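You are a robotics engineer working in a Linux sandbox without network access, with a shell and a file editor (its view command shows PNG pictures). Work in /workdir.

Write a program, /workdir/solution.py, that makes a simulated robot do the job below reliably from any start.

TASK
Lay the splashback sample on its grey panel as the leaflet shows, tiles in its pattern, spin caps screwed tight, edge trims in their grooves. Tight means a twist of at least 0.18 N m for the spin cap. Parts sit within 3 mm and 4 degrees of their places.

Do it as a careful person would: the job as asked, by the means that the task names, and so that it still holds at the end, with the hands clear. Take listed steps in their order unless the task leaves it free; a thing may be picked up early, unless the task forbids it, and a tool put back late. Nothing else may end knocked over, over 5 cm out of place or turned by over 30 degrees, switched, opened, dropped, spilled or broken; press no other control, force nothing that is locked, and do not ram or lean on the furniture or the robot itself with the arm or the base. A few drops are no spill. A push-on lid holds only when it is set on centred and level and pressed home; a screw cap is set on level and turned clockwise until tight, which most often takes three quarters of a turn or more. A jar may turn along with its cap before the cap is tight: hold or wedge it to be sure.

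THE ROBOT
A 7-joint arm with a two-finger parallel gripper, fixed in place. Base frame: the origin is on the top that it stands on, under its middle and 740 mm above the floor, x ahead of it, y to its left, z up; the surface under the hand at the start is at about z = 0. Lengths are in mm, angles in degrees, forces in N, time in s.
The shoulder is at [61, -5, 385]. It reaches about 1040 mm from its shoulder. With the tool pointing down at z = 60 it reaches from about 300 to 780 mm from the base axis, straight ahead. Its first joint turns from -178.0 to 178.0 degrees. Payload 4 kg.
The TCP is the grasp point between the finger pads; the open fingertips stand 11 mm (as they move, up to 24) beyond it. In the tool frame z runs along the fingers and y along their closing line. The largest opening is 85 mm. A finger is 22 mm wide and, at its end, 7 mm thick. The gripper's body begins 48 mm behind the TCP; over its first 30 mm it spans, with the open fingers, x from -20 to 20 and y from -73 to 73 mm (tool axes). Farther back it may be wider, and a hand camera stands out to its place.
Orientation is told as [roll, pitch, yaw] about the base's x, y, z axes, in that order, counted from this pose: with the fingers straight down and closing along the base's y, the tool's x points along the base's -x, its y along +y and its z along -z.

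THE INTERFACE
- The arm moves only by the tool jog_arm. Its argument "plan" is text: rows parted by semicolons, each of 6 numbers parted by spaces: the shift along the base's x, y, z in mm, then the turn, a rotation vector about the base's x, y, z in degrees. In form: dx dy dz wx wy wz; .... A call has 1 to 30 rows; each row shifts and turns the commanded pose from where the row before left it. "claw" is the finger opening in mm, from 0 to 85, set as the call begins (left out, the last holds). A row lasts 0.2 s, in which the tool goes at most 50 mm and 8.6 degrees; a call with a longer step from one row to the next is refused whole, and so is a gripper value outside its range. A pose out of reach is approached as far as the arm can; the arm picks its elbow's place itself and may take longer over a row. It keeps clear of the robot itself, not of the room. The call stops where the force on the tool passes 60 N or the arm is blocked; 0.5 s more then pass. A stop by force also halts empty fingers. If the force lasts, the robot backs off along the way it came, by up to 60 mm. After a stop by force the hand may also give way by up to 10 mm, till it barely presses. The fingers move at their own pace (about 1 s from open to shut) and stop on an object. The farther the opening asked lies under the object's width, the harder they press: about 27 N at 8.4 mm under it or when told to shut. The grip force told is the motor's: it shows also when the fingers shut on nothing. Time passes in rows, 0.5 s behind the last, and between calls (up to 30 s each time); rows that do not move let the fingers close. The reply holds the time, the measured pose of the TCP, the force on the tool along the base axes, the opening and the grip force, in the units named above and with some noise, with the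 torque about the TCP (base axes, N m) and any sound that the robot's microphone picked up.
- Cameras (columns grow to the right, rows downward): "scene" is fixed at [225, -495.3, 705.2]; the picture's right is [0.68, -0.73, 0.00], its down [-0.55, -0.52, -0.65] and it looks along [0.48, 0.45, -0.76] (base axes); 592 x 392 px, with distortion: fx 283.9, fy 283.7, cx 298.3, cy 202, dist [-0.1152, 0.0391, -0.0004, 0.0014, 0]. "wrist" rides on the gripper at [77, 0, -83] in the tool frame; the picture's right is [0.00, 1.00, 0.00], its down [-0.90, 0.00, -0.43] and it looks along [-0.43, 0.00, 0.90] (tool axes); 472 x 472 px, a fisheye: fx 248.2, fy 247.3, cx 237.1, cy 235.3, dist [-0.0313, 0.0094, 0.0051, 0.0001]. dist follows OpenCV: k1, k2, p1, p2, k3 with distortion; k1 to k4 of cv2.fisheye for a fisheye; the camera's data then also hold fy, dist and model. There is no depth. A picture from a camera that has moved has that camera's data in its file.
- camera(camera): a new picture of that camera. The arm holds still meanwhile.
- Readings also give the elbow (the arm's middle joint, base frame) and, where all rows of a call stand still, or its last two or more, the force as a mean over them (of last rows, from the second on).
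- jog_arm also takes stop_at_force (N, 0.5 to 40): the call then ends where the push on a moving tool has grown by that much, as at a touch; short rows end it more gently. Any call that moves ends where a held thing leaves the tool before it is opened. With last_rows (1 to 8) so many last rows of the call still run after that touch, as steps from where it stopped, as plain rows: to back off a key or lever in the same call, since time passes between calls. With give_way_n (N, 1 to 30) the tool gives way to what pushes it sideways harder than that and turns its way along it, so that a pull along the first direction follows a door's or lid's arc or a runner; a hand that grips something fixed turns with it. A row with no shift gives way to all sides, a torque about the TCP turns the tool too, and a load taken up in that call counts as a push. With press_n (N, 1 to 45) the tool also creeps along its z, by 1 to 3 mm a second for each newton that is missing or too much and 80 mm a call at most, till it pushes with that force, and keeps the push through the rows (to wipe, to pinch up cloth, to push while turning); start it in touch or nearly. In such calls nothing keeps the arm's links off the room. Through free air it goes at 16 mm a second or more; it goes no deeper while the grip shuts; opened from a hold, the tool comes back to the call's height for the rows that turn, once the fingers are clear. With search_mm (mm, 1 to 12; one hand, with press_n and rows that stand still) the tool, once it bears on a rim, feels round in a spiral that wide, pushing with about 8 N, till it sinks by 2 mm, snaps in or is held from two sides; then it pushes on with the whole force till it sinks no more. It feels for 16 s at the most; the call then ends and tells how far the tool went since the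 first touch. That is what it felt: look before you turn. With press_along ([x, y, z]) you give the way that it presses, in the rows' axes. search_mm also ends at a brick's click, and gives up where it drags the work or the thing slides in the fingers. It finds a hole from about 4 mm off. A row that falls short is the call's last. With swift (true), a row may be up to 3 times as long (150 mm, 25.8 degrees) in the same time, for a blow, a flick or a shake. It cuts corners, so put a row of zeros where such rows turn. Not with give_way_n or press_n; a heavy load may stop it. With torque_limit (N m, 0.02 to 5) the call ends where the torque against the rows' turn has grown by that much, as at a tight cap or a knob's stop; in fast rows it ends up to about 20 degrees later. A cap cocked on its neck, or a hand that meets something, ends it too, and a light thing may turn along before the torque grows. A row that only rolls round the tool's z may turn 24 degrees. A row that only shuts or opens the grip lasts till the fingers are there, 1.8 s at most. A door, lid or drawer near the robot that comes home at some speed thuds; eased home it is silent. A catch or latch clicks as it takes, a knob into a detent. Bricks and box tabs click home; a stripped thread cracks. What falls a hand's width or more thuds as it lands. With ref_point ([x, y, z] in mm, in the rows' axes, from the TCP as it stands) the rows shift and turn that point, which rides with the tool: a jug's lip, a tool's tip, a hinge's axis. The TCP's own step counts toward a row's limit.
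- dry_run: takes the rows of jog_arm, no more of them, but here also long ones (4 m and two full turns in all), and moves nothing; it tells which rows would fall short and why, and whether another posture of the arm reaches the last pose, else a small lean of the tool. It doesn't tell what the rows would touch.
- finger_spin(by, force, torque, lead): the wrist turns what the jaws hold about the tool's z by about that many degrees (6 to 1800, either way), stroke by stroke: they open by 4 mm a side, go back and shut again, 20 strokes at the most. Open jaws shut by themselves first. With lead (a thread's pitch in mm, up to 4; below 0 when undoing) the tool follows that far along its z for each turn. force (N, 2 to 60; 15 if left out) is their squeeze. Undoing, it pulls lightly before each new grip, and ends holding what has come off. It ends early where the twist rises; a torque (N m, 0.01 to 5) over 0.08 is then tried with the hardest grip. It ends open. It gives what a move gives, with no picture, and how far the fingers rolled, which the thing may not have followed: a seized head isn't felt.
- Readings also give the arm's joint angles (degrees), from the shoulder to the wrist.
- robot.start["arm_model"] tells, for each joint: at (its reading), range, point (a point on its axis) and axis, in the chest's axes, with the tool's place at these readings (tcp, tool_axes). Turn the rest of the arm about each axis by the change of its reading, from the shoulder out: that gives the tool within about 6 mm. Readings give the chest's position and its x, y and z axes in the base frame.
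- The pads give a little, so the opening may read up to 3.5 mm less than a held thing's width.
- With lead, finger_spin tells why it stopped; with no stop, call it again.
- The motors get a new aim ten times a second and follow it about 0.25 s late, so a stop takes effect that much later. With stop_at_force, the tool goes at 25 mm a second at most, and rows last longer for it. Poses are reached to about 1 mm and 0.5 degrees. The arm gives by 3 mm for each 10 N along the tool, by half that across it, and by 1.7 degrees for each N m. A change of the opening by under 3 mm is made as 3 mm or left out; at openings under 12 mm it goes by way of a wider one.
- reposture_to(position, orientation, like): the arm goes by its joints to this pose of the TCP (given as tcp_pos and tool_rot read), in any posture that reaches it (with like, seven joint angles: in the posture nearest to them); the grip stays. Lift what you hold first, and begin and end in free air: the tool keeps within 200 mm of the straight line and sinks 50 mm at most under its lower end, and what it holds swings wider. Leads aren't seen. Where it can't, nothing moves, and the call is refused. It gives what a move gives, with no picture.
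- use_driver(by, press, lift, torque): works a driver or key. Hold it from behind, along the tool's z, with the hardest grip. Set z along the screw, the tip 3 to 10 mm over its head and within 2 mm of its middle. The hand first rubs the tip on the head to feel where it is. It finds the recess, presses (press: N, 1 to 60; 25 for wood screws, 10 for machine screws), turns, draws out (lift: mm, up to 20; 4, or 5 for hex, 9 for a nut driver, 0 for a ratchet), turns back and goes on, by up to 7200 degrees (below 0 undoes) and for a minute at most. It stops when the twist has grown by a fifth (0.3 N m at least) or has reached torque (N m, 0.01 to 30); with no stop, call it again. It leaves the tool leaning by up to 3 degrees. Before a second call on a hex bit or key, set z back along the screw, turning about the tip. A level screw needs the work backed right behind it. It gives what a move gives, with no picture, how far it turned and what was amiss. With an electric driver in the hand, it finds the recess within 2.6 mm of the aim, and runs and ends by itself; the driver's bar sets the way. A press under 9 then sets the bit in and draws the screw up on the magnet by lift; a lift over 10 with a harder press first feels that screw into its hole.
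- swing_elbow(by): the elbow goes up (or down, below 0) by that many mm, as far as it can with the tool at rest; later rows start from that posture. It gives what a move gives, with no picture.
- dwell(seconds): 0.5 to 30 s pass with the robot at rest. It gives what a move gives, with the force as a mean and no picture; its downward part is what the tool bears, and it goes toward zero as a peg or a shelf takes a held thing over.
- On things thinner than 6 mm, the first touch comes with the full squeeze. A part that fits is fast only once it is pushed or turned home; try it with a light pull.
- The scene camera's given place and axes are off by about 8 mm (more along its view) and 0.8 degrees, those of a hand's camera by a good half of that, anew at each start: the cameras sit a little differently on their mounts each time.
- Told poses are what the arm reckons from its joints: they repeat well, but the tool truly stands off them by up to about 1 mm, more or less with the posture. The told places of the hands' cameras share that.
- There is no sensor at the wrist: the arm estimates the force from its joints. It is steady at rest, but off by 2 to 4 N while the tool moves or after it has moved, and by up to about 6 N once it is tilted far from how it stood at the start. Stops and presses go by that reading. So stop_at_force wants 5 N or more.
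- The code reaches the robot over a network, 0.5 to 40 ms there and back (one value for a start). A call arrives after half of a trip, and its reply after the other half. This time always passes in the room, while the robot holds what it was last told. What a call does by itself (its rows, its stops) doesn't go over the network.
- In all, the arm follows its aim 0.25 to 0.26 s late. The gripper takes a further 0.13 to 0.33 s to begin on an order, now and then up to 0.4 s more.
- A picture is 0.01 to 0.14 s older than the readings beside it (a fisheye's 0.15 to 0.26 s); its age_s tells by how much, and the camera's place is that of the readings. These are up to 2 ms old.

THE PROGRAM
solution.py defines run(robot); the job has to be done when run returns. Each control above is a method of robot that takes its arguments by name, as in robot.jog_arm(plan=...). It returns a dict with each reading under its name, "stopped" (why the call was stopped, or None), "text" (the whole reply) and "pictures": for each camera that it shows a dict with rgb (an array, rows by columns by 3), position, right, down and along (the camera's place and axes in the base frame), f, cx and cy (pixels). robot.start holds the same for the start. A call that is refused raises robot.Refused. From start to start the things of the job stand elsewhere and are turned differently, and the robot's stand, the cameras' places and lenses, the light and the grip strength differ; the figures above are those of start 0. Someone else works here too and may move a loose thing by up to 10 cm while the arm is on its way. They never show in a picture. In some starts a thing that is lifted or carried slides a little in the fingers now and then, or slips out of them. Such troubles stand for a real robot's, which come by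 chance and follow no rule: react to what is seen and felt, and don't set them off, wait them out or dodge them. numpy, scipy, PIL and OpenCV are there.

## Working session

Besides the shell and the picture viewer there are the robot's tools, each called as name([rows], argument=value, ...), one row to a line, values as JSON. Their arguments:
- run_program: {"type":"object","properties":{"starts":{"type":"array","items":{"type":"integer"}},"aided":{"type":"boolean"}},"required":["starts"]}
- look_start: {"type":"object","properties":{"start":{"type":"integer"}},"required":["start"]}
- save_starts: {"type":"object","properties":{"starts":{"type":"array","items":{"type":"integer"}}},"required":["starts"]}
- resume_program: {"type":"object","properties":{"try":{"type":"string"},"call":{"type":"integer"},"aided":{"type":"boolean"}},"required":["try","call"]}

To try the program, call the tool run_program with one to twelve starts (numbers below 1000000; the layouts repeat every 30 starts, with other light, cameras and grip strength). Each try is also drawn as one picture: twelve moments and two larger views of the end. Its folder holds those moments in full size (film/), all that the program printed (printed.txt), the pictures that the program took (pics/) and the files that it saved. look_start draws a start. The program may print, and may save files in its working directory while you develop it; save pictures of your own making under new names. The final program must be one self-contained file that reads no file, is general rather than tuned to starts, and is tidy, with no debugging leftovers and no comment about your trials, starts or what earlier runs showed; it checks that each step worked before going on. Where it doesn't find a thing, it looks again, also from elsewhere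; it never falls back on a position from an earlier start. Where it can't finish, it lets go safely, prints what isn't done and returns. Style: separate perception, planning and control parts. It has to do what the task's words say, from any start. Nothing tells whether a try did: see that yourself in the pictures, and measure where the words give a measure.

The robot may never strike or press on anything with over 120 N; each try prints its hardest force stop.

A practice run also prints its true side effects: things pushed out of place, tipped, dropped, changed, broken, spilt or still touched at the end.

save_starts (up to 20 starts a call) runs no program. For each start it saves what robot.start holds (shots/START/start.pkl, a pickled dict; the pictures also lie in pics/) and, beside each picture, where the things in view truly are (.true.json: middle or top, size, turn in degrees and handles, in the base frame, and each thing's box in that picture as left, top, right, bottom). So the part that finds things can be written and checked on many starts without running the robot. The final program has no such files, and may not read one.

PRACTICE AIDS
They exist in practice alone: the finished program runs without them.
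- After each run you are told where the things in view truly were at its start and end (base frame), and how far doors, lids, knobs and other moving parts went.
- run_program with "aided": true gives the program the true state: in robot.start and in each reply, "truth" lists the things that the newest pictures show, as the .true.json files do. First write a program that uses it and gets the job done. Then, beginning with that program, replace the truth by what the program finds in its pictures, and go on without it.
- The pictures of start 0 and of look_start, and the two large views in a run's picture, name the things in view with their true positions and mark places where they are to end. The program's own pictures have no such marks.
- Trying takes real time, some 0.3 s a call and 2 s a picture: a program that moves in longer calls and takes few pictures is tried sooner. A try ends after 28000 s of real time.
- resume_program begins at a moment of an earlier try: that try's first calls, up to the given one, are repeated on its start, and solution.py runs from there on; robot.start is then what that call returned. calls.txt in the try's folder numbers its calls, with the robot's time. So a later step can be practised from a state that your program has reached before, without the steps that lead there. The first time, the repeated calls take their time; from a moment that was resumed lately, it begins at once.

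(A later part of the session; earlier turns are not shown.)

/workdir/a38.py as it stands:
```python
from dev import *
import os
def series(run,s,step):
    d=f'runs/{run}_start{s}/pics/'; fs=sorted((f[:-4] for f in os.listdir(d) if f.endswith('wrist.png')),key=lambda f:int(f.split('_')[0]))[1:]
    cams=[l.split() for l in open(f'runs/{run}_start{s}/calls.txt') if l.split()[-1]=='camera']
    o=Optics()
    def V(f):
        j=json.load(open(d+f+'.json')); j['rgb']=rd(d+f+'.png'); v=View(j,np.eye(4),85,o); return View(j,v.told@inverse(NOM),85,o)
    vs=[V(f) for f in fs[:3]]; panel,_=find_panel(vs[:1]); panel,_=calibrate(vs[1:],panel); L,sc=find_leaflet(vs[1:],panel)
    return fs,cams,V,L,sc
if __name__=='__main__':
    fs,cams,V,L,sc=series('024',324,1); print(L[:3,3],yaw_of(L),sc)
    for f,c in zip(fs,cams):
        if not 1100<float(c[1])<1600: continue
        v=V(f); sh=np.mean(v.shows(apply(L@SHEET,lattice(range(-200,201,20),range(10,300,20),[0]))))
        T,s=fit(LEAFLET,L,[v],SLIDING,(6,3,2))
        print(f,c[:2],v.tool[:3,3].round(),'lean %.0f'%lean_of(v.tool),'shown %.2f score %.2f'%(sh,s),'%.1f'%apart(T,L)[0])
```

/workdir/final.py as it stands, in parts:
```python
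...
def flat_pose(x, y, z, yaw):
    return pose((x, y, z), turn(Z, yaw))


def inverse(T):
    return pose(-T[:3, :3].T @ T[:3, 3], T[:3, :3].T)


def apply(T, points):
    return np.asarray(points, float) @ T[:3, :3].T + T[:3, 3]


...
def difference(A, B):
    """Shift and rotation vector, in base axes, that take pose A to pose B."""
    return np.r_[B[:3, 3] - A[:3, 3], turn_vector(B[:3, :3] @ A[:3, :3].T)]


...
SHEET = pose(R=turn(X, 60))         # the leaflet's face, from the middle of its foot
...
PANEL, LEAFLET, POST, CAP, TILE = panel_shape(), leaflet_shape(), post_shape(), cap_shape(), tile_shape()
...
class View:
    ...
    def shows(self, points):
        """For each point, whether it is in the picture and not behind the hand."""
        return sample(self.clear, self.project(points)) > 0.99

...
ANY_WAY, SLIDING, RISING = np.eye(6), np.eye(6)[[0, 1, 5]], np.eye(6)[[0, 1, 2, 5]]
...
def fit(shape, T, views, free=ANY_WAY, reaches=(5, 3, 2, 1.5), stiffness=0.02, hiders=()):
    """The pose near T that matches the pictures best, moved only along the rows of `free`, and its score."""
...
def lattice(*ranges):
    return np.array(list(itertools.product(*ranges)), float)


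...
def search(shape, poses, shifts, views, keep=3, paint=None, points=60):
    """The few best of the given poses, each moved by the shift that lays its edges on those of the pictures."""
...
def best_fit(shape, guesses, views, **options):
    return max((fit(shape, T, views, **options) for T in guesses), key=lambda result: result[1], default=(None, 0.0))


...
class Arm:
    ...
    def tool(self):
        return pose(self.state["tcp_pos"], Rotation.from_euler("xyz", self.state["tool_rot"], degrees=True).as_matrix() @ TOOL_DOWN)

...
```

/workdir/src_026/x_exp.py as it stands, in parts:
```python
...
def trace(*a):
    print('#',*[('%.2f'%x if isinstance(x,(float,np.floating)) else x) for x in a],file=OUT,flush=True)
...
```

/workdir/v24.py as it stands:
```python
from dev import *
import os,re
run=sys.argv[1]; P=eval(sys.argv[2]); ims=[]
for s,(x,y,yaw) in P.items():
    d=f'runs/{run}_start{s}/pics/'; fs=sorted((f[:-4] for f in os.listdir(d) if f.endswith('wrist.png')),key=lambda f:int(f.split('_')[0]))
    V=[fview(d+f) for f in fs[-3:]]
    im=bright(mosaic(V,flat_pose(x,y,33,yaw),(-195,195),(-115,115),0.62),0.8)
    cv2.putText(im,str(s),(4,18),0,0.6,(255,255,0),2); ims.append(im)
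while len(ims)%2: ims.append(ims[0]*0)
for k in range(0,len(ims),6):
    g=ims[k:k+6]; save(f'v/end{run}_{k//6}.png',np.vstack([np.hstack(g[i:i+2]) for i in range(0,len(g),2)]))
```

View /workdir/v/f2.png

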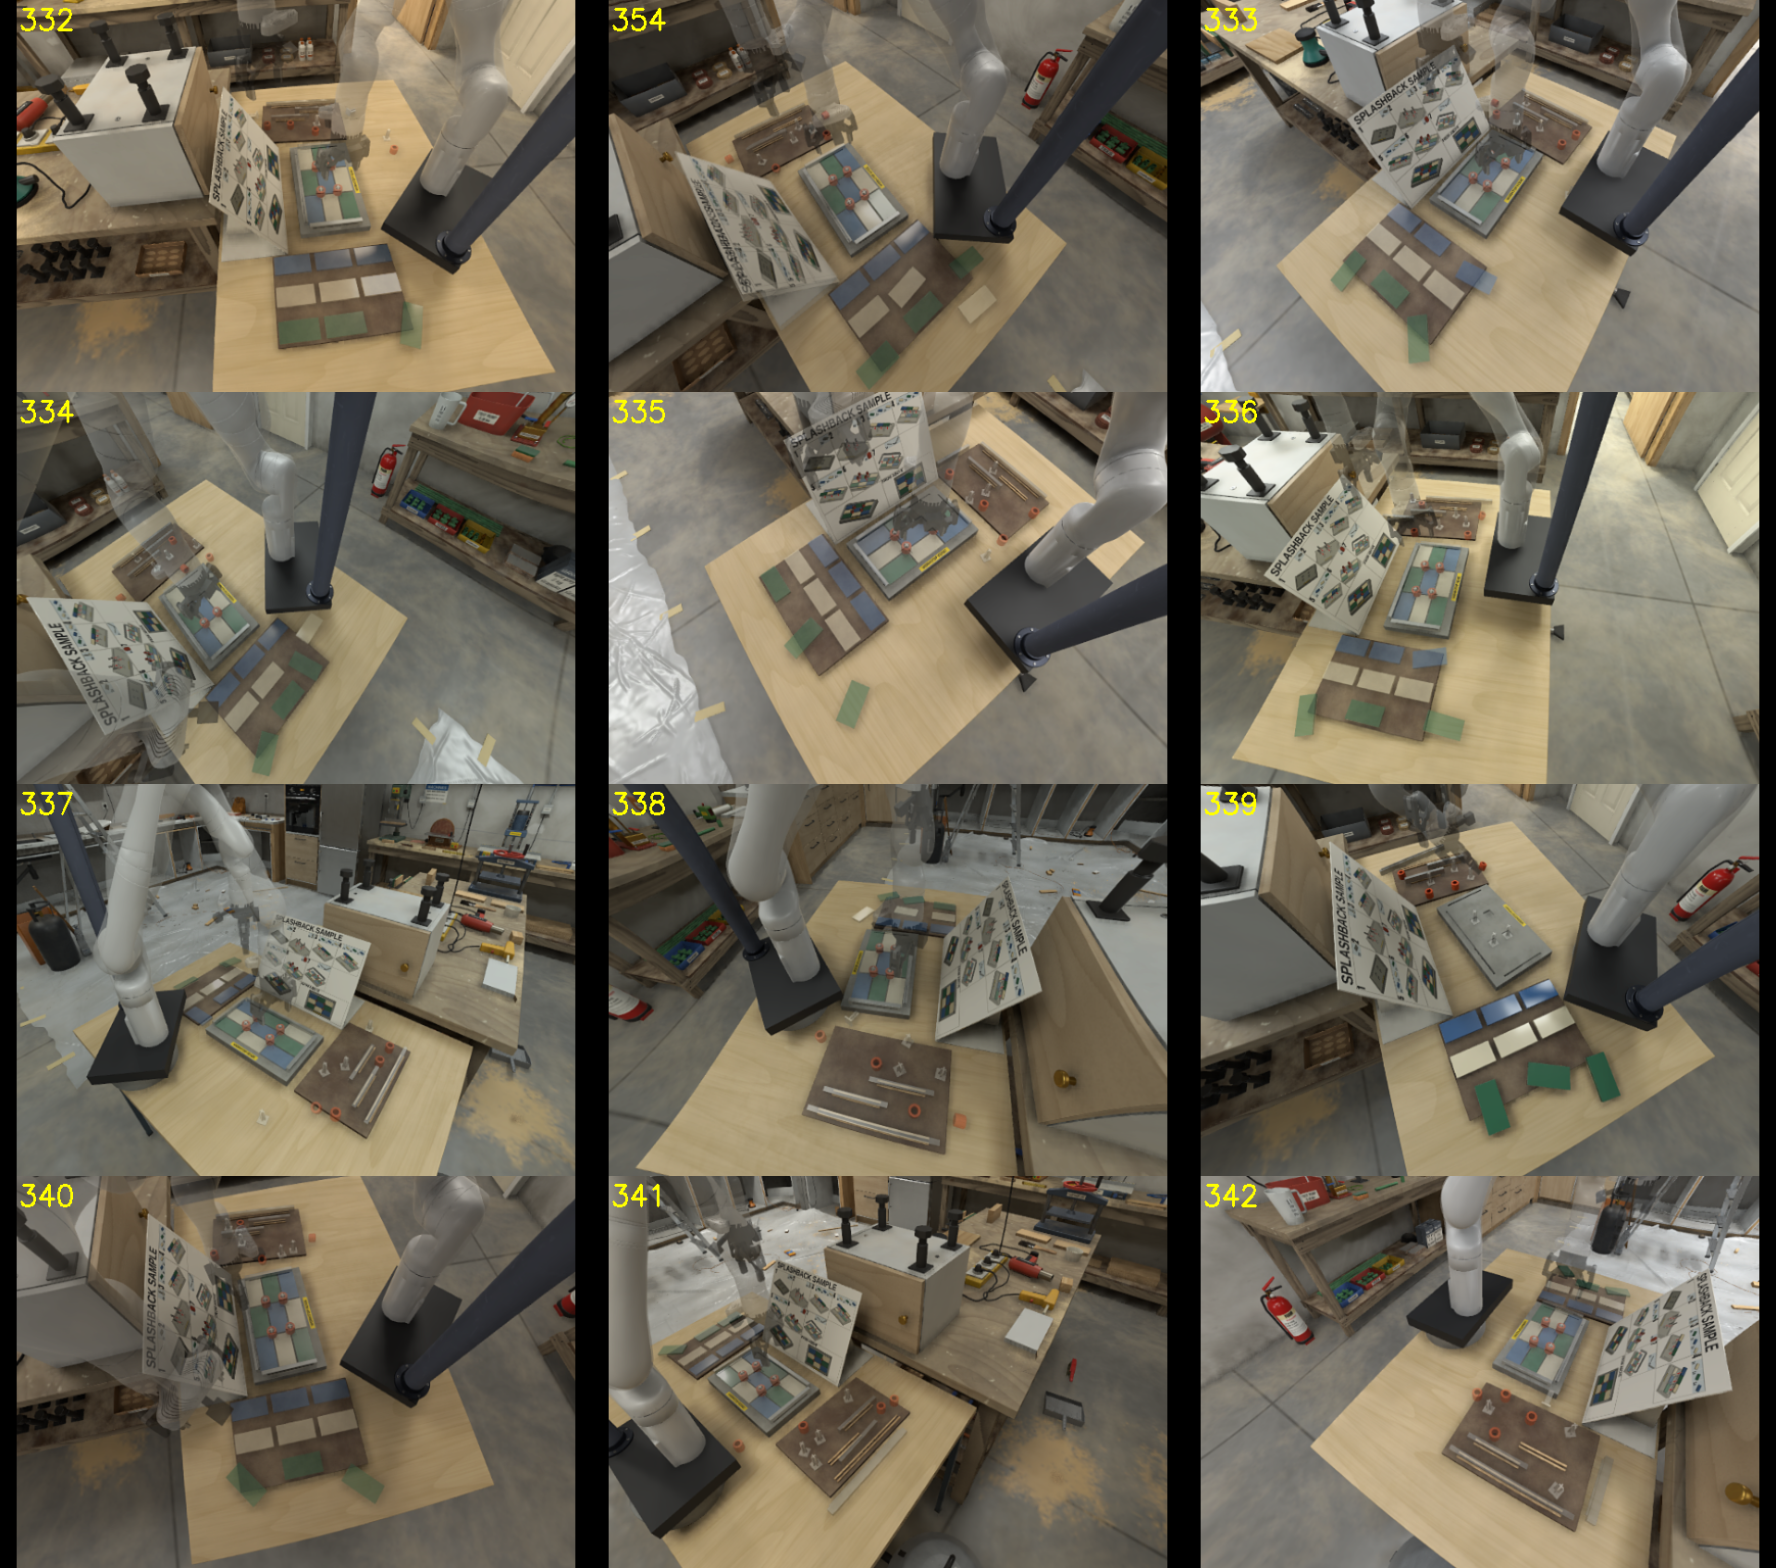

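```bash
cd /workdir && python3 v24.py 026 "{332:(351,145,-45),354:(383,64,-49),333:(368,195,-88),334:(347,164,-49),335:(368,175,-89),336:(317,166,-89),337:(393,45,-44),338:(302,-56,-132),340:(352,171,-44),341:(343,109,-91),342:(315,72,-92)}"; cat > /tmp/g.py <<'E'
from a38 import *
for s in (354,332):
    fs,cams,V,L,sc=series('026',s,1); vs=[V(f) for f in fs[-3:]]
    poses=[L@flat_pose(0,0,0,y) for y in np.arange(-12,13,1.5)]
    T,s2=best_fit(LEAFLET,search(LEAFLET,poses,lattice(range(-80,81,3),range(-80,81,3),[0]),vs,4),vs,free=SLIDING)
    print(s,'%.2f %.2f'%(sc,s2),difference(np.eye(4),inverse(L)@T).round(1))
    if s==354:
        for f,c in zip(fs,cams):
            v=V(f); sh=np.mean(v.shows(apply(L@SHEET,lattice(range(-200,201,20),range(10,300,20),[0]))))
            if sh>0.1 and 250<float(c[1])<420: print(f,c[:2],apply(inverse(L),v.tool[:3,3]).round(),'%.2f %.2f'%(fit(LEAFLET,L,[v],SLIDING,(6,3,2))[1],fit(LEAFLET,T,[v],SLIDING,(6,3,2))[1]))
E
PYTHONPATH=.:$PYTHONPATH python3 /tmp/g.py; awk 'NR>760 && NR<860' runs/026_start332/calls.txt | tr '\n' ';' | sed 's/ s jog_arm//g'
```

```text
354 0.65 0.51 [25.8  9.9  0.   0.   0.   0.7]
187_wrist ['163', '282.7'] [ -26. -181.  107.] 0.46 0.53
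230_wrist ['202', '335.4'] [  77. -188.  107.] 0.40 0.38
234_wrist ['206', '344.6'] [-177.  -25.  111.] 0.11 0.55
237_wrist ['209', '348.1'] [-240.  -10.   85.] 0.23 0.49
245_wrist ['216', '357.9'] [-240.   -9.   90.] 0.50 0.47
248_wrist ['219', '361.5'] [  -1. -182.  113.] 0.25 0.57
251_wrist ['222', '363.7'] [  -0. -182.   97.] 0.27 0.56
265_wrist ['235', '381.8'] [   1. -182.  110.] 0.18 0.61
332 0.64 0.55 [-1.4 -1.5  0.   0.   0.  -0.2]
761 1247.0;762 1248.5;763 1252.5;764 1253.8;765 1254.6;766 1255.7;767 1256.5;768 1257.8;769 1258.6;770 1259.7;771 1260.4;772 1261.7;773 1265.2;774 1266.3;775 1268.4;776 1269.8;777 1275.5;778 1276.6;779 1280.5;780 1281.8;781 1282.8;782 1283.9;783 1284.6;784 1285.7;785 1286.5;786 1287.6;787 1288.3;788 1289.6;789 1291.8;790 1292.7;791 1294.0;792 1295.3;793 1296.2;794 1297.3;795 1298.0;796 1299.1;797 1305.2;798 1306.3;799 1310.2;800 1311.5;801 1313.8;802 1314.9;803 1316.5;804 1317.8;805 1318.6;806 1319.7;807 1320.4;808 1321.8;809 1322.6;810 1323.7;811 1324.4;812 1325.7;813 1326.5;814 1327.6;815 1328.3;816 1329.3 s dwell;817 1329.3 s camera;818 1330.5;819 1331.8;820 1341.8;821 1345.0 s reposture_to;822 1346.0 s dwell;823 1346.0 s camera;824 1349.2 s reposture_to;825 1350.2 s dwell;826 1350.2 s camera;827 1352.2;828 1352.9;829 1355.6;830 1356.9;831 1359.0;832 1360.0 s dwell;833 1360.0 s camera;834 1362.7 s reposture_to;835 1363.7 s dwell;836 1363.8 s camera;837 1364.9;838 1365.9 s dwell;839 1365.9 s camera;840 1367.4;841 1368.9;842 1370.4;843 1371.9;844 1374.2;845 1375.2;846 1376.3 s dwell;847 1376.3 s camera;848 1377.5;849 1379.5;850 1381.0;851 1382.0 s dwell;852 1382.0 s camera;853 1384.1;854 1384.9 s reposture_to;855 1386.0;856 1387.5;857 1389.0;858 1390.0 s dwell;859 1390.0 s camera;
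```

View /workdir/v/end026_0.png

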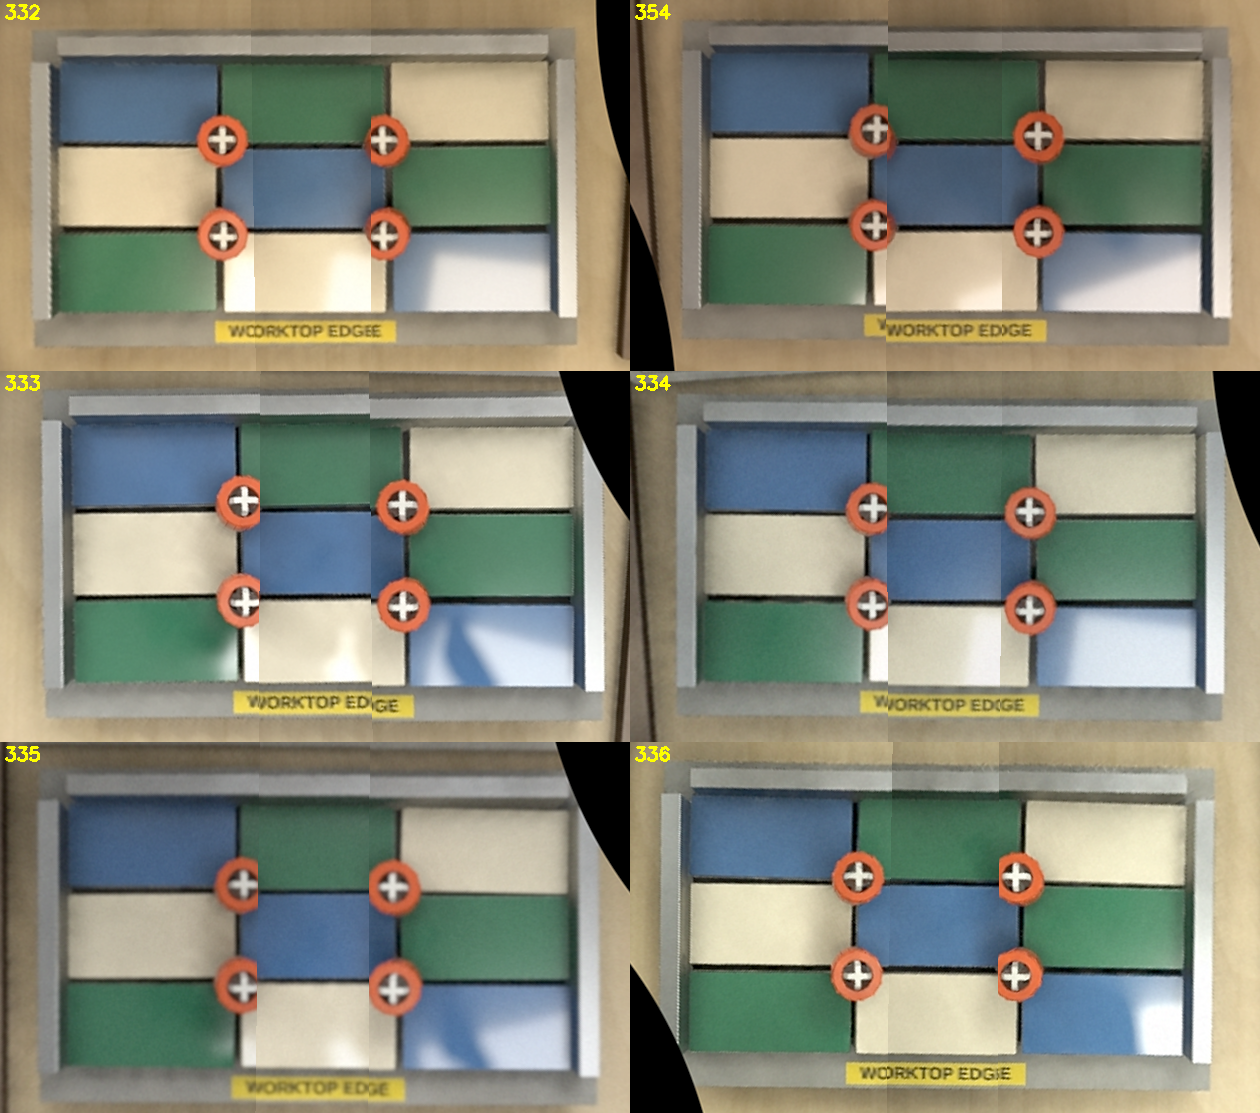

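View /workdir/v/end026_1.png

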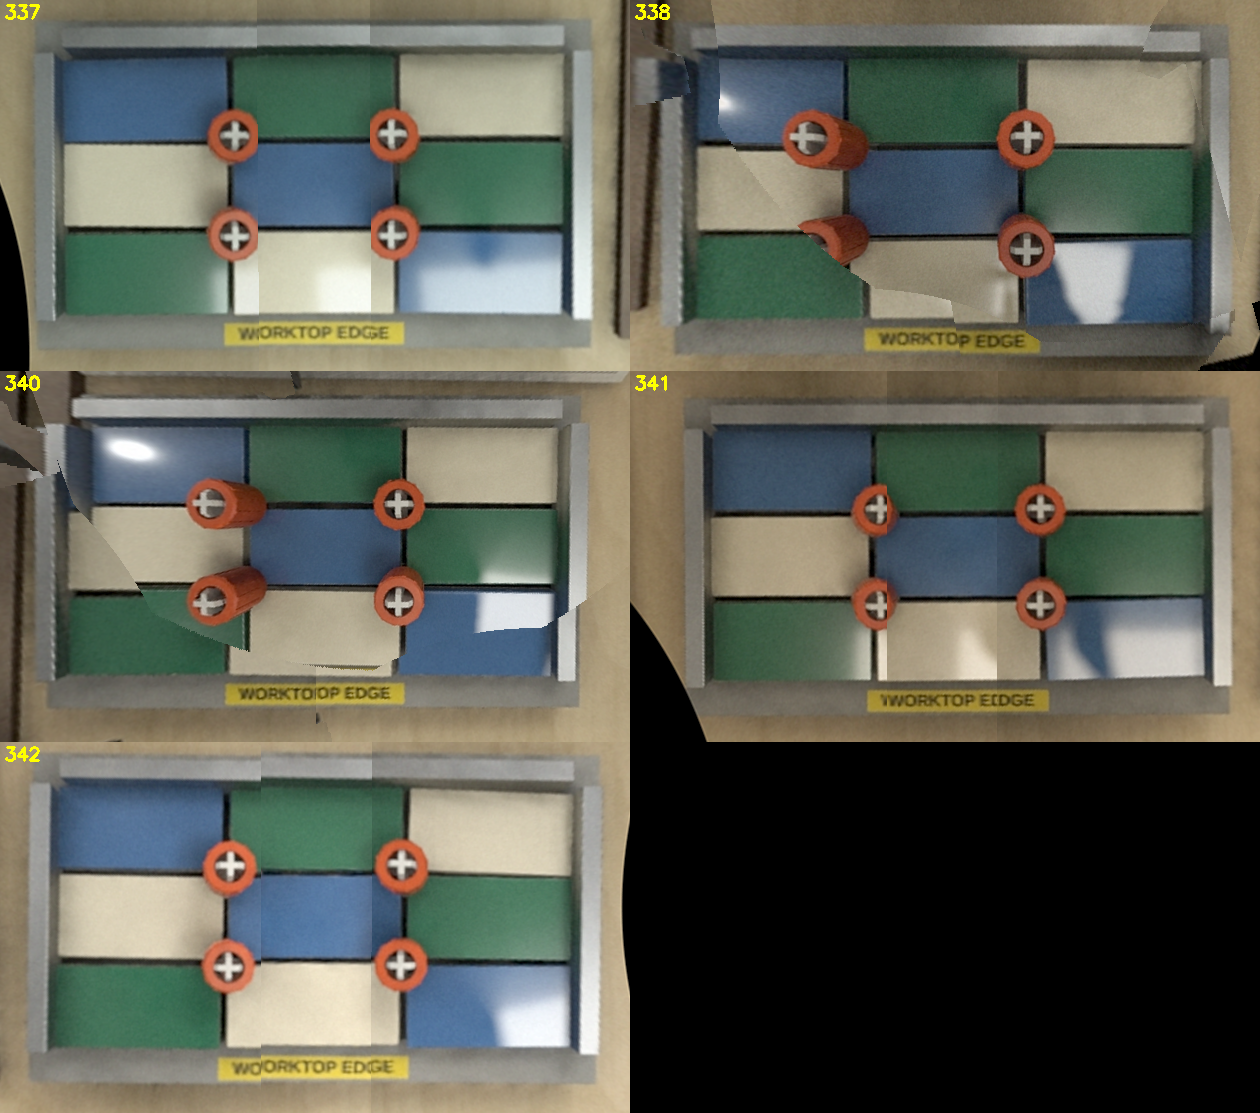

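```bash
cd /workdir && cat > /tmp/m.py <<'E'
import numpy as np
D={332:((351,145,-45),"240 181 135;313 107 -45;387 33 -45;278 219 -45;351 145 -45;389 183 -45;317 256 -46;426 72 -44;463 110 -45","407 127 136;296 163 44;334 201 -135;369 89 -45","464 31 45;237 257 45"),
354:((383,64,-49),"274 107 -49;342 29 131;409 -50 -50;492 20 131;357 177 -49;424 99 -49;383 64 -49;451 -14 -49;316 142 -49","437 42 -49;329 86 41;370 120 130;396 7 131","487 -59 -139;278 184 41"),
333:((368,195,-88),"422 197 -87;426 93 -88;418 300 92;364 298 -88;368 194 -88;372 91 -88;317 90 -89;311 296 -88;314 193 -88","343 142 -88;339 245 -178;393 247 92;397 144 2","373 35 2;362 355 2"),
334:((347,164,-49),"388 199 131;306 130 130;374 50 -50;280 243 -50;347 164 -49;415 86 -49;320 277 -50;238 208 -50;455 122 -49","401 143 41;293 186 41;360 107 41;334 221 -140","451 42 -139;242 286 -139"),
335:((368,175,-89),"421 176 -89;366 279 -89;421 279 -89;421 72 -91;368 175 -89;369 71 -89;315 70 90;313 278 -90;314 174 -90","342 123 -179;394 227 -89;341 226 -89;395 124 -89","366 336 -179;369 14 1"),
336:((317,166,-89),"319 62 -90;317 269 -89;318 166 -89;371 63 -90;370 270 -90;371 166 -90;264 62 -89;262 268 -89;263 165 90","291 114 1;290 217 -179;345 114 91;344 218 -89","317 5 1;314 326 1"),
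337:((393,45,-44),"281 77 137;356 6 -44;430 -65 -45;319 117 -44;393 45 -44;430 83 -44;355 154 -43;468 -26 136;506 13 -44","449 29 136;337 61 47;412 -10 -44;374 100 135","508 -67 46;277 155 -134"),
338:((302,-56,-132),"343 -91 -131;273 -169 -132;302 -56 -131;371 22 -132;411 -14 -132;234 -133 48;193 -97 -131;331 58 -131;262 -20 -131","248 -77 138;316 1 49;288 -112 48;357 -35 138","194 -175 -42;408 65 -42"),
340:((352,171,-44),"241 204 -44;314 132 -45;316 281 -44;278 244 -44;352 170 -44;390 210 -45;389 60 -45;427 98 -44;464 137 -45","408 154 -134;334 226 136;371 115 -44;296 188 135","236 282 46;467 59 46"),
341:((343,109,-91),"341 5 89;345 214 -91;343 110 -91;395 5 -91;399 212 -91;397 108 -90;288 7 -89;291 213 -91;289 110 89","315 58 89;317 162 -90;369 57 179;370 161 -91","340 -51 -1;345 270 -1"),
342:((315,72,-92),"368 70 88;319 175 -93;373 174 -92;363 -34 -93;315 72 88;311 -32 88;257 -30 -91;264 178 -92;262 74 -92","340 19 -3;343 122 -2;287 21 88;290 125 88","319 232 178;308 -89 -2")}
G=[[(104*i,54*j) for i in(-1,0,1) for j in(-1,0,1)],[(52*i,27*j) for i in(-1,1) for j in(-1,1)],[(-161.1,-.8),(161.1,-.8)]]
for s,((x,y,a),*L) in D.items():
    c,n=np.cos(np.radians(a)),np.sin(np.radians(a)); o=[]
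    for t,g in zip(L,G):
        P=np.array([r.split() for r in t.split(';')],float); q=(P[:,:2]-(x,y))@np.array([[c,-n],[n,c]])
        o.append('%.1f mm %d deg'%(np.linalg.norm(q[:,None]-g,axis=2).min(1).max(),np.abs((P[:,2]-a+45)%90-45).max()))
    calls=[l.split() for l in open(f'runs/026_start{s}/calls.txt')]; t=np.array([float(k[1]) for k in calls]); nm=''.join('j' if k[-1]=='jog_arm' else k[-1][0] for k in calls); dt=np.diff(t,prepend=0)
    import re
    ends=[(m.start(),m.end()) for m in re.finditer('j{12,}(?=dcjjr|dcjjd|dcjjj[rd])',nm) if (m.end()-m.start())%4==0]
    print(s,o,[ '/'.join('%.1f'%dt[e-3-4*k] for k in (2,1,0)) for b,e in ends])
E
python3 /tmp/m.py; python3 - <<'E'
import cv2,numpy as np,os
d='runs/026_start339/pics/'; fs=sorted((f for f in os.listdir(d) if f.endswith('wrist.png')),key=lambda f:int(f.split('_')[0]))
cams=[l.split() for l in open('runs/026_start339/calls.txt') if l.split()[-1]=='camera']; fs=fs[1:]
sel=[(f,c) for f,c in zip(fs,cams) if float(c[1])>215][:20]
ims=[]
for f,c in sel:
    im=cv2.imread(d+f); cv2.putText(im,c[1],(5,25),0,0.8,(0,255,255),2); ims.append(cv2.resize(im,(380,380)))
cv2.imwrite('v/f3.png',np.vstack([np.hstack(ims[i:i+5]) for i in range(0,20,5)]))
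E
```

```text
332 ['1.6 mm 1 deg', '0.9 mm 1 deg', '1.4 mm 0 deg'] ['0.8/0.8/0.8', '1.0/1.1/1.0', '1.3/1.4/1.4', '1.2/1.4/1.7', '2.3/1.9/0.9']
354 ['1.7 mm 1 deg', '1.2 mm 1 deg', '1.7 mm 0 deg'] ['0.8/0.9/0.8', '1.0/0.9/1.0', '0.9/0.9/0.9', '0.8/0.9/1.0']
333 ['1.2 mm 1 deg', '1.0 mm 0 deg', '1.1 mm 0 deg'] ['1.1/1.2/1.4', '1.4/1.6/1.8', '2.5/0.9/0.9', '1.1/2.2/1.7']
334 ['1.4 mm 1 deg', '0.7 mm 1 deg', '1.6 mm 0 deg'] ['1.2/1.1/1.2', '6.6/1.6/7.4', '1.2/1.2/1.4', '5.7/0.8/6.2']
335 ['2.8 mm 2 deg', '1.0 mm 0 deg', '1.6 mm 0 deg'] ['1.2/1.5/1.7', '1.3/1.5/1.6', '1.0/1.3/1.7', '1.0/1.0/1.0']
336 ['2.1 mm 1 deg', '1.0 mm 0 deg', '2.0 mm 0 deg'] ['1.2/1.2/1.2', '1.0/1.0/1.0', '0.9/1.0/1.0', '1.0/1.1/1.1']
337 ['2.2 mm 1 deg', '0.7 mm 1 deg', '1.4 mm 0 deg'] ['2.0/2.0/0.8', '1.0/1.0/1.0', '1.4/0.9/1.8', '1.0/1.1/0.8', '2.2/1.7/1.1']
338 ['1.6 mm 1 deg', '1.0 mm 1 deg', '1.4 mm 0 deg'] ['0.9/0.9/0.9', '1.0/0.9/0.9', '2.0/0.9/0.8', '1.1/1.1/1.1']
340 ['1.7 mm 1 deg', '0.8 mm 1 deg', '0.6 mm 0 deg'] ['6.1/6.1/6.2', '1.1/1.3/1.1', '5.5/7.3/2.8', '3.0/6.7/6.1', '2.2/2.0/0.9']
341 ['1.3 mm 2 deg', '1.0 mm 1 deg', '1.2 mm 0 deg'] ['0.8/0.9/0.9', '6.9/4.1/4.9', '0.9/0.9/0.8', '1.1/1.2/1.2']
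342 ['2.3 mm 1 deg', '1.3 mm 1 deg', '1.3 mm 0 deg'] ['1.1/1.0/1.2', '1.4/1.9/0.9', '1.5/1.8/1.5', '0.8/0.8/0.8', '2.3/1.8/1.1', '2.5/1.8/1.1']
```

View /workdir/v/f3.png

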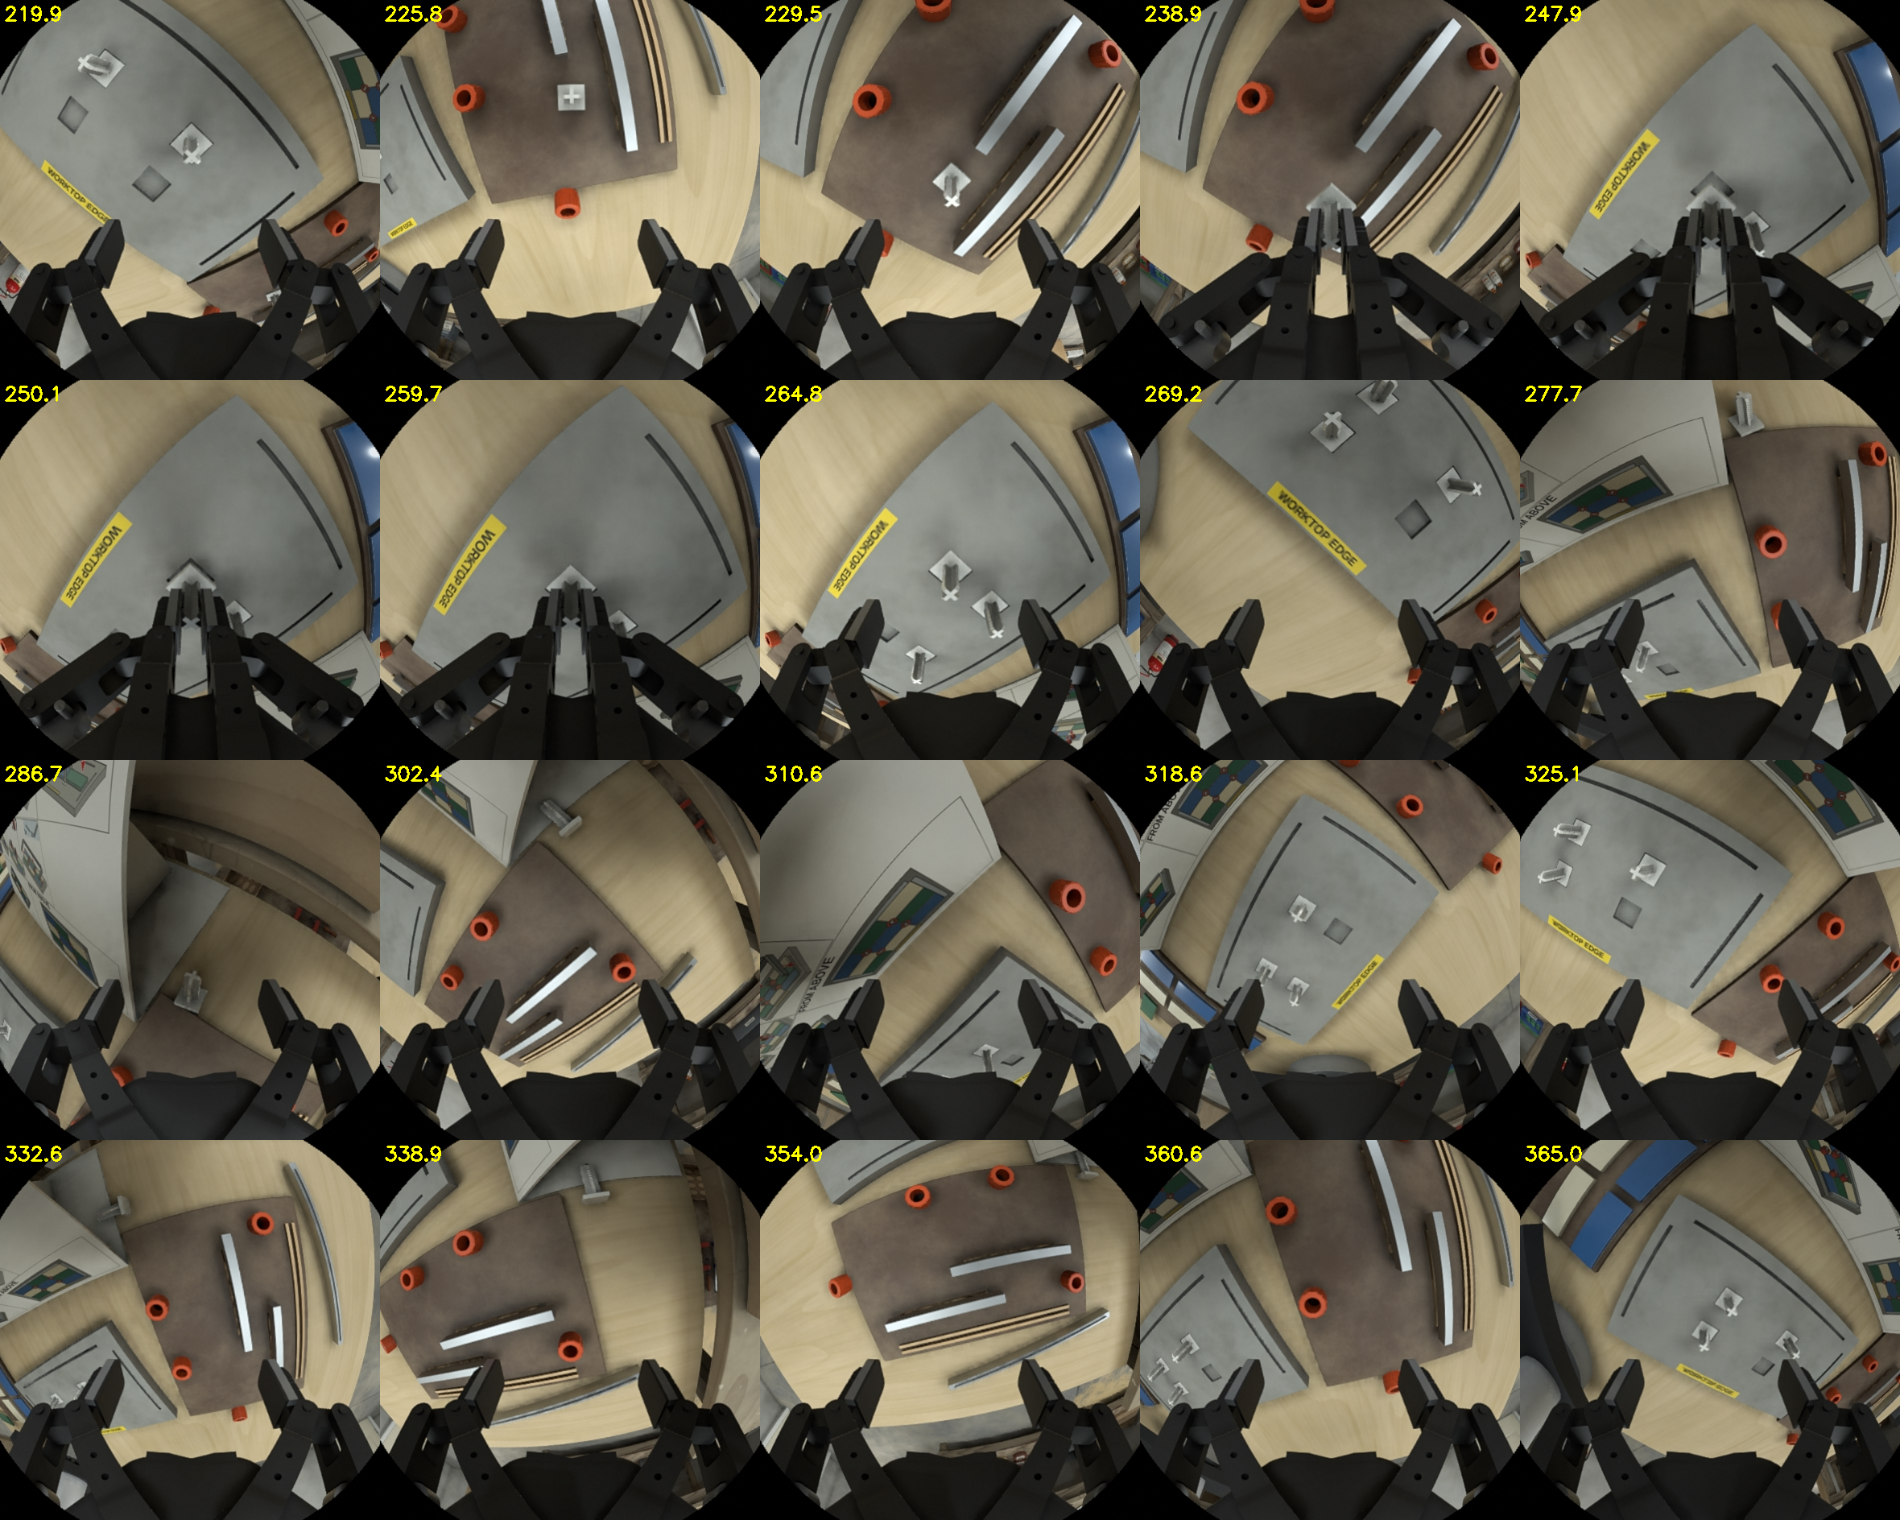

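```bash
cd /workdir && cat > /tmp/t.py <<'E'
import glob,re,numpy as np
rows=[]
for f in sorted(glob.glob('runs/02[123]_start*/trace.txt')):
    cum=0; seq=[]; name=None
    def flush():
        if seq and any(c>1500 and t>=25 for c,t,m in seq): rows.append((f.split('/')[1],name,[(int(t),m) for c,t,m in seq if c>1500]))
    for l in open(f):
        if l.startswith('# ====='):
            n=' '.join(l.split()[2:-1])
            if n!=name: flush(); cum=0; seq=[]; name=n
        m=re.match(r'# stroke ([\d.]+) \[(.*)\]',l)
        if m: t=float(m[1]); cum+=t; seq.append((cum,t,float(m[2].split(',')[2])))
    flush()
for r in rows: print(*r)
allm=[abs(m) for r in rows for t,m in r[2] if t>=25]; print(len(allm),np.percentile(allm,[0,5,25,50]))
E
python3 /tmp/t.py | cut -c1-200 | tail -45; cat > /tmp/u.py <<'E'
import numpy as np,re
for s in (334,340,341):
    calls=[l.split() for l in open(f'runs/026_start{s}/calls.txt')]; t=np.array([float(k[1]) for k in calls]); nm=''.join('j' if k[-1]=='jog_arm' else k[-1][0] for k in calls); dt=np.diff(t,prepend=0)
    for m in re.finditer('j{12,}(?=dcjjr|dcjjd|dcjjj[rd])',nm):
        if (m.end()-m.start())%4==0 and dt[m.end()-3]>2.5: print(s,m.start(),'%.0f'%t[m.start()],' '.join('%.1f/%.1f'%(dt[k+1],dt[k+3]) for k in range(m.start(),m.end(),4)))
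E
python3 /tmp/u.py; cmp solution.py final_026.py && cmp solution.py runs/026_start332/solution.py && echo same
```

```text
021_start193 near left cap [(52, -0.11)]
021_start195 far right cap [(49, 0.03)]
021_start202 near left cap [(55, -0.06)]
022_start210 far left cap [(73, -0.05)]
022_start223 far left cap [(50, 0.14)]
022_start223 near left cap [(104, -0.09)]
022_start226 far left cap [(70, -0.07)]
022_start226 far right cap [(120, 0.26), (29, -0.06)]
022_start226 near right cap [(60, 0.4), (0, 0.2), (28, 0.06)]
022_start229 far left cap [(120, 0.49)]
022_start229 near right cap [(101, 0.2), (10, 0.17)]
022_start231 far left cap [(120, 0.34)]
022_start231 far right cap [(54, -0.27)]
022_start231 near right cap [(120, 0.11)]
022_start234 near right cap [(63, -0.02), (1, -0.16)]
022_start236 near left cap [(60, 0.22), (6, -0.04), (1, 0.05)]
023_start246 near left cap [(119, 0.15)]
023_start263 far left cap [(92, 0.11), (120, 0.38)]
023_start263 far right cap [(120, 0.3)]
023_start263 near left cap [(30, 0.14)]
23 [0.02  0.032 0.065 0.14 ]
334 818 1413 4.5/3.9 4.5/3.9 6.1/3.9 1.2/1.0 4.9/3.9 6.9/4.0 6.5/3.9 1.5/0.9 6.5/3.9 1.6/1.1 6.6/3.9 1.6/1.1 7.4/3.9
334 1377 2759 4.9/3.9 4.5/4.0 7.3/3.9 7.4/3.9 4.6/3.9 4.5/3.9 1.6/1.3 6.1/3.9 3.1/1.5 6.1/3.9 0.9/0.7 0.9/0.7 6.6/3.9 6.1/3.9 6.2/3.9 5.7/3.9 0.8/0.8 6.2/3.9
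340 637 1013 4.5/3.9 4.5/4.0 4.6/4.0 4.5/3.9 6.1/3.9 4.8/3.8 0.9/0.7 5.8/3.9 2.6/1.6 1.1/1.0 6.6/3.9 1.0/1.0 5.7/3.9 6.1/3.9 6.1/3.9 6.1/3.9 6.2/3.9
340 924 1617 4.9/3.9 4.5/3.9 4.7/3.9 4.5/3.9 5.7/3.9 4.5/3.9 1.2/0.9 1.6/1.1 4.2/2.7 6.9/3.9 1.4/0.9 7.3/3.9 6.5/3.9 5.5/3.3 7.3/3.9 2.8/1.9
340 1205 2196 4.5/3.9 4.5/3.9 4.5/3.9 7.3/3.9 4.5/4.0 4.9/3.9 6.5/3.9 1.8/1.1 1.3/0.9 6.1/3.9 6.1/3.9 6.1/3.9 3.0/1.9 6.7/3.9 6.1/3.9
341 872 1473 5.3/3.9 4.6/3.9 4.5/3.9 4.5/3.9 4.9/3.9 4.5/3.9 1.3/0.9 2.9/1.9 6.1/3.9 1.7/1.1 1.9/1.1 5.7/3.9 1.7/1.1 6.6/3.9 6.9/3.5 4.1/1.9 4.9/3.9
same
```

```bash
cd /workdir && sed -n 700,709p runs/026_start340/calls.txt && cat > solution.py <<'E'
def run(robot):
    opening = robot.start["finger_gap"] if "finger_gap" in robot.start else 40

    def sweep(name, step, count):
        out = []
        for _ in range(count):
            r = robot.jog_arm(plan="0 0 0 0 0 %f;0 0 0 0 0 0;0 0 0 0 0 0;0 0 0 0 0 0" % step)
            out.append("%.1f:%.2f" % (r["tool_rot"][2], r["torque"][2]))
        print(name, r["finger_gap"], r["grip_force"], " ".join(out))

    r = robot.dwell(seconds=1)
    print(r["tcp_pos"], r["tool_rot"], r["torque"], r["finger_gap"])
    robot.camera(camera="wrist")
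    sweep("open", -3, 5)
    sweep("back", 3, 5)
    for total in (5, 15):
        r = robot.jog_arm(plan="0 0 0 0 0 0", claw=0)
        print("shut", r["torque"], r["finger_gap"])
        sweep("held", -3, total)
        robot.jog_arm(plan="0 0 0 0 0 0", claw=opening)
        robot.jog_arm(plan=";".join(["0 0 0 0 0 3"] * total))
        robot.dwell(seconds=1)
        robot.camera(camera="wrist")
E
```

```text
700 1166.7 s jog_arm
701 1170.6 s jog_arm
702 1171.9 s jog_arm
703 1178.1 s jog_arm
704 1179.2 s jog_arm
705 1183.1 s jog_arm
706 1184.1 s dwell
707 1184.1 s camera
708 1185.2 s jog_arm
709 1186.5 s jog_arm
```

resume_program(try="026_start340", call=705, aided=false)

```text
start 340: the program ran to its end; ended at 1239 s after 42 calls; force stops 0; side effects: none; picture: runs/027_start340/film.png
truly, at the start (base frame, mm): cement backer panel middle [351.0, 170.0, 12.0], turned -44.0 degrees; green splashback tile middle [-77.0, 424.0, 10.0], turned -1.0 degrees; cream splashback tile middle [52.0, 332.0, 14.0], turned 44.0 degrees; blue splashback tile middle [110.0, 272.0, 14.0], turned 44.0 degrees; cream splashback tile middle [133.0, 411.0, 14.0], turned 44.0 degrees; blue splashback tile middle [191.0, 351.0, 14.0], turned 44.0 degrees; green splashback tile middle [75.0, 470.0, 14.0], turned 44.0 degrees; blue splashback tile middle [272.0, 430.0, 14.0], turned 44.0 degrees; green splashback tile middle [170.0, 584.0, 14.0], turned -9.0 degrees; cream splashback tile middle [213.0, 490.0, 14.0], turned 44.0 degrees; spacer post middle [464.0, -84.0, 31.0], turned -139.0 degrees; spacer post middle [489.0, -48.0, 31.0], turned 59.0 degrees; spacer post middle [733.0, -49.0, 31.0], turned -65.0 degrees; spacer post middle [641.0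, -15.0, 31.0], turned 119.0 degrees; short edge trim middle [615.0, -151.0, 23.0], turned 40.0 degrees; short edge trim middle [663.0, -52.0, 23.0], turned 40.0 degrees
truly, at the end (base frame, mm): cement backer panel middle [351.0, 170.0, 12.0], turned -44.0 degrees; green splashback tile middle [239.0, 203.0, 29.0], turned -44.0 degrees; cream splashback tile middle [314.0, 131.0, 29.0], turned -44.0 degrees; blue splashback tile middle [315.0, 280.0, 29.0], turned -44.0 degrees; cream splashback tile middle [148.0, 397.0, 14.0], turned 43.0 degrees; blue splashback tile middle [351.0, 170.0, 29.0], turned -45.0 degrees; green splashback tile middle [389.0, 208.0, 29.0], turned -45.0 degrees; blue splashback tile middle [388.0, 58.0, 29.0], turned -45.0 degrees; green splashback tile middle [426.0, 97.0, 29.0], turned -44.0 degrees; cream splashback tile middle [464.0, 136.0, 29.0], turned -45.0 degrees; spacer post middle [407.0, 153.0, 40.0], turned -134.0 degrees; spacer post middle [333.0, 225.0, 40.0], turned 136.0 degrees; spacer post middle [732.0, -51.0, 31.0], turned -63.0 degrees; spacer post middle [296.0, 187.0, 40.0], turned 136.0 degrees; short edge trim middle [615.0, -151.0, 23.0], turned 40.0 degrees; short edge trim middle [663.0, -52.0, 23.0], turned 40.0 degrees
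[333.8, 221.9, 67.1] [0.5, -0.2, -154.2] [-0.17, -0.28, -0.01] 37.3
open 37.3 0.0 -157.1:0.09 -159.9:0.03 -163.0:0.05 -165.9:0.01 -169.0:-0.06
back 37.3 0.1 -166.1:0.04 -163.3:0.08 -160.2:0.07 -157.3:-0.04 -154.0:0.10
shut [-0.03, -0.21, 0.03] 26.7
held 27.7 20.4 -156.0:0.35 -159.4:0.19 -162.5:0.14 -165.3:0.30 -168.2:0.06
shut [0.05, 0.24, -0.1] 26.7
held 27.7 21.1 -156.4:0.21 -159.0:0.15 -162.2:0.14 -165.3:0.26 -168.3:0.21 -171.3:0.11 -174.6:0.09 -177.3:-0.01 179.2:0.09 176.7:0.26 173.8:0.06 170.8:0.24 167.8:0.23 164.7:0.26 161.6:0.15
```

```bash
cd /workdir && cp final_026.py solution.py && cmp solution.py runs/026_start332/solution.py && echo restored; ls runs | tail -2; ls runs/027*/pics | tail -6
```

```text
restored
026_start354
027_start340
762_wrist.json
762_wrist.png
783_wrist.json
783_wrist.png
803_wrist.json
803_wrist.png
```

```bash
cd /workdir && python3 - <<'E'
import cv2,numpy as np
d='runs/027_start340/pics/'
ims=[cv2.resize(cv2.imread(d+f+'_wrist.png')[190:340,162:312],None,fx=4,fy=4,interpolation=cv2.INTER_CUBIC) for f in ('762','783','803')]
cv2.imwrite('v/f3.png',np.hstack(ims))
E
cmp solution.py final_026.py && python3 lint.py solution.py | head -3; grep -n -i -E "open\(|pickle|truth|trace\(" solution.py | head
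```

```text
longest line 165 over 150: 5
2414 print(f"{slot.name if slot else 'last look'}: {trouble}")
2424 print(f"letting go: {trouble}")
```

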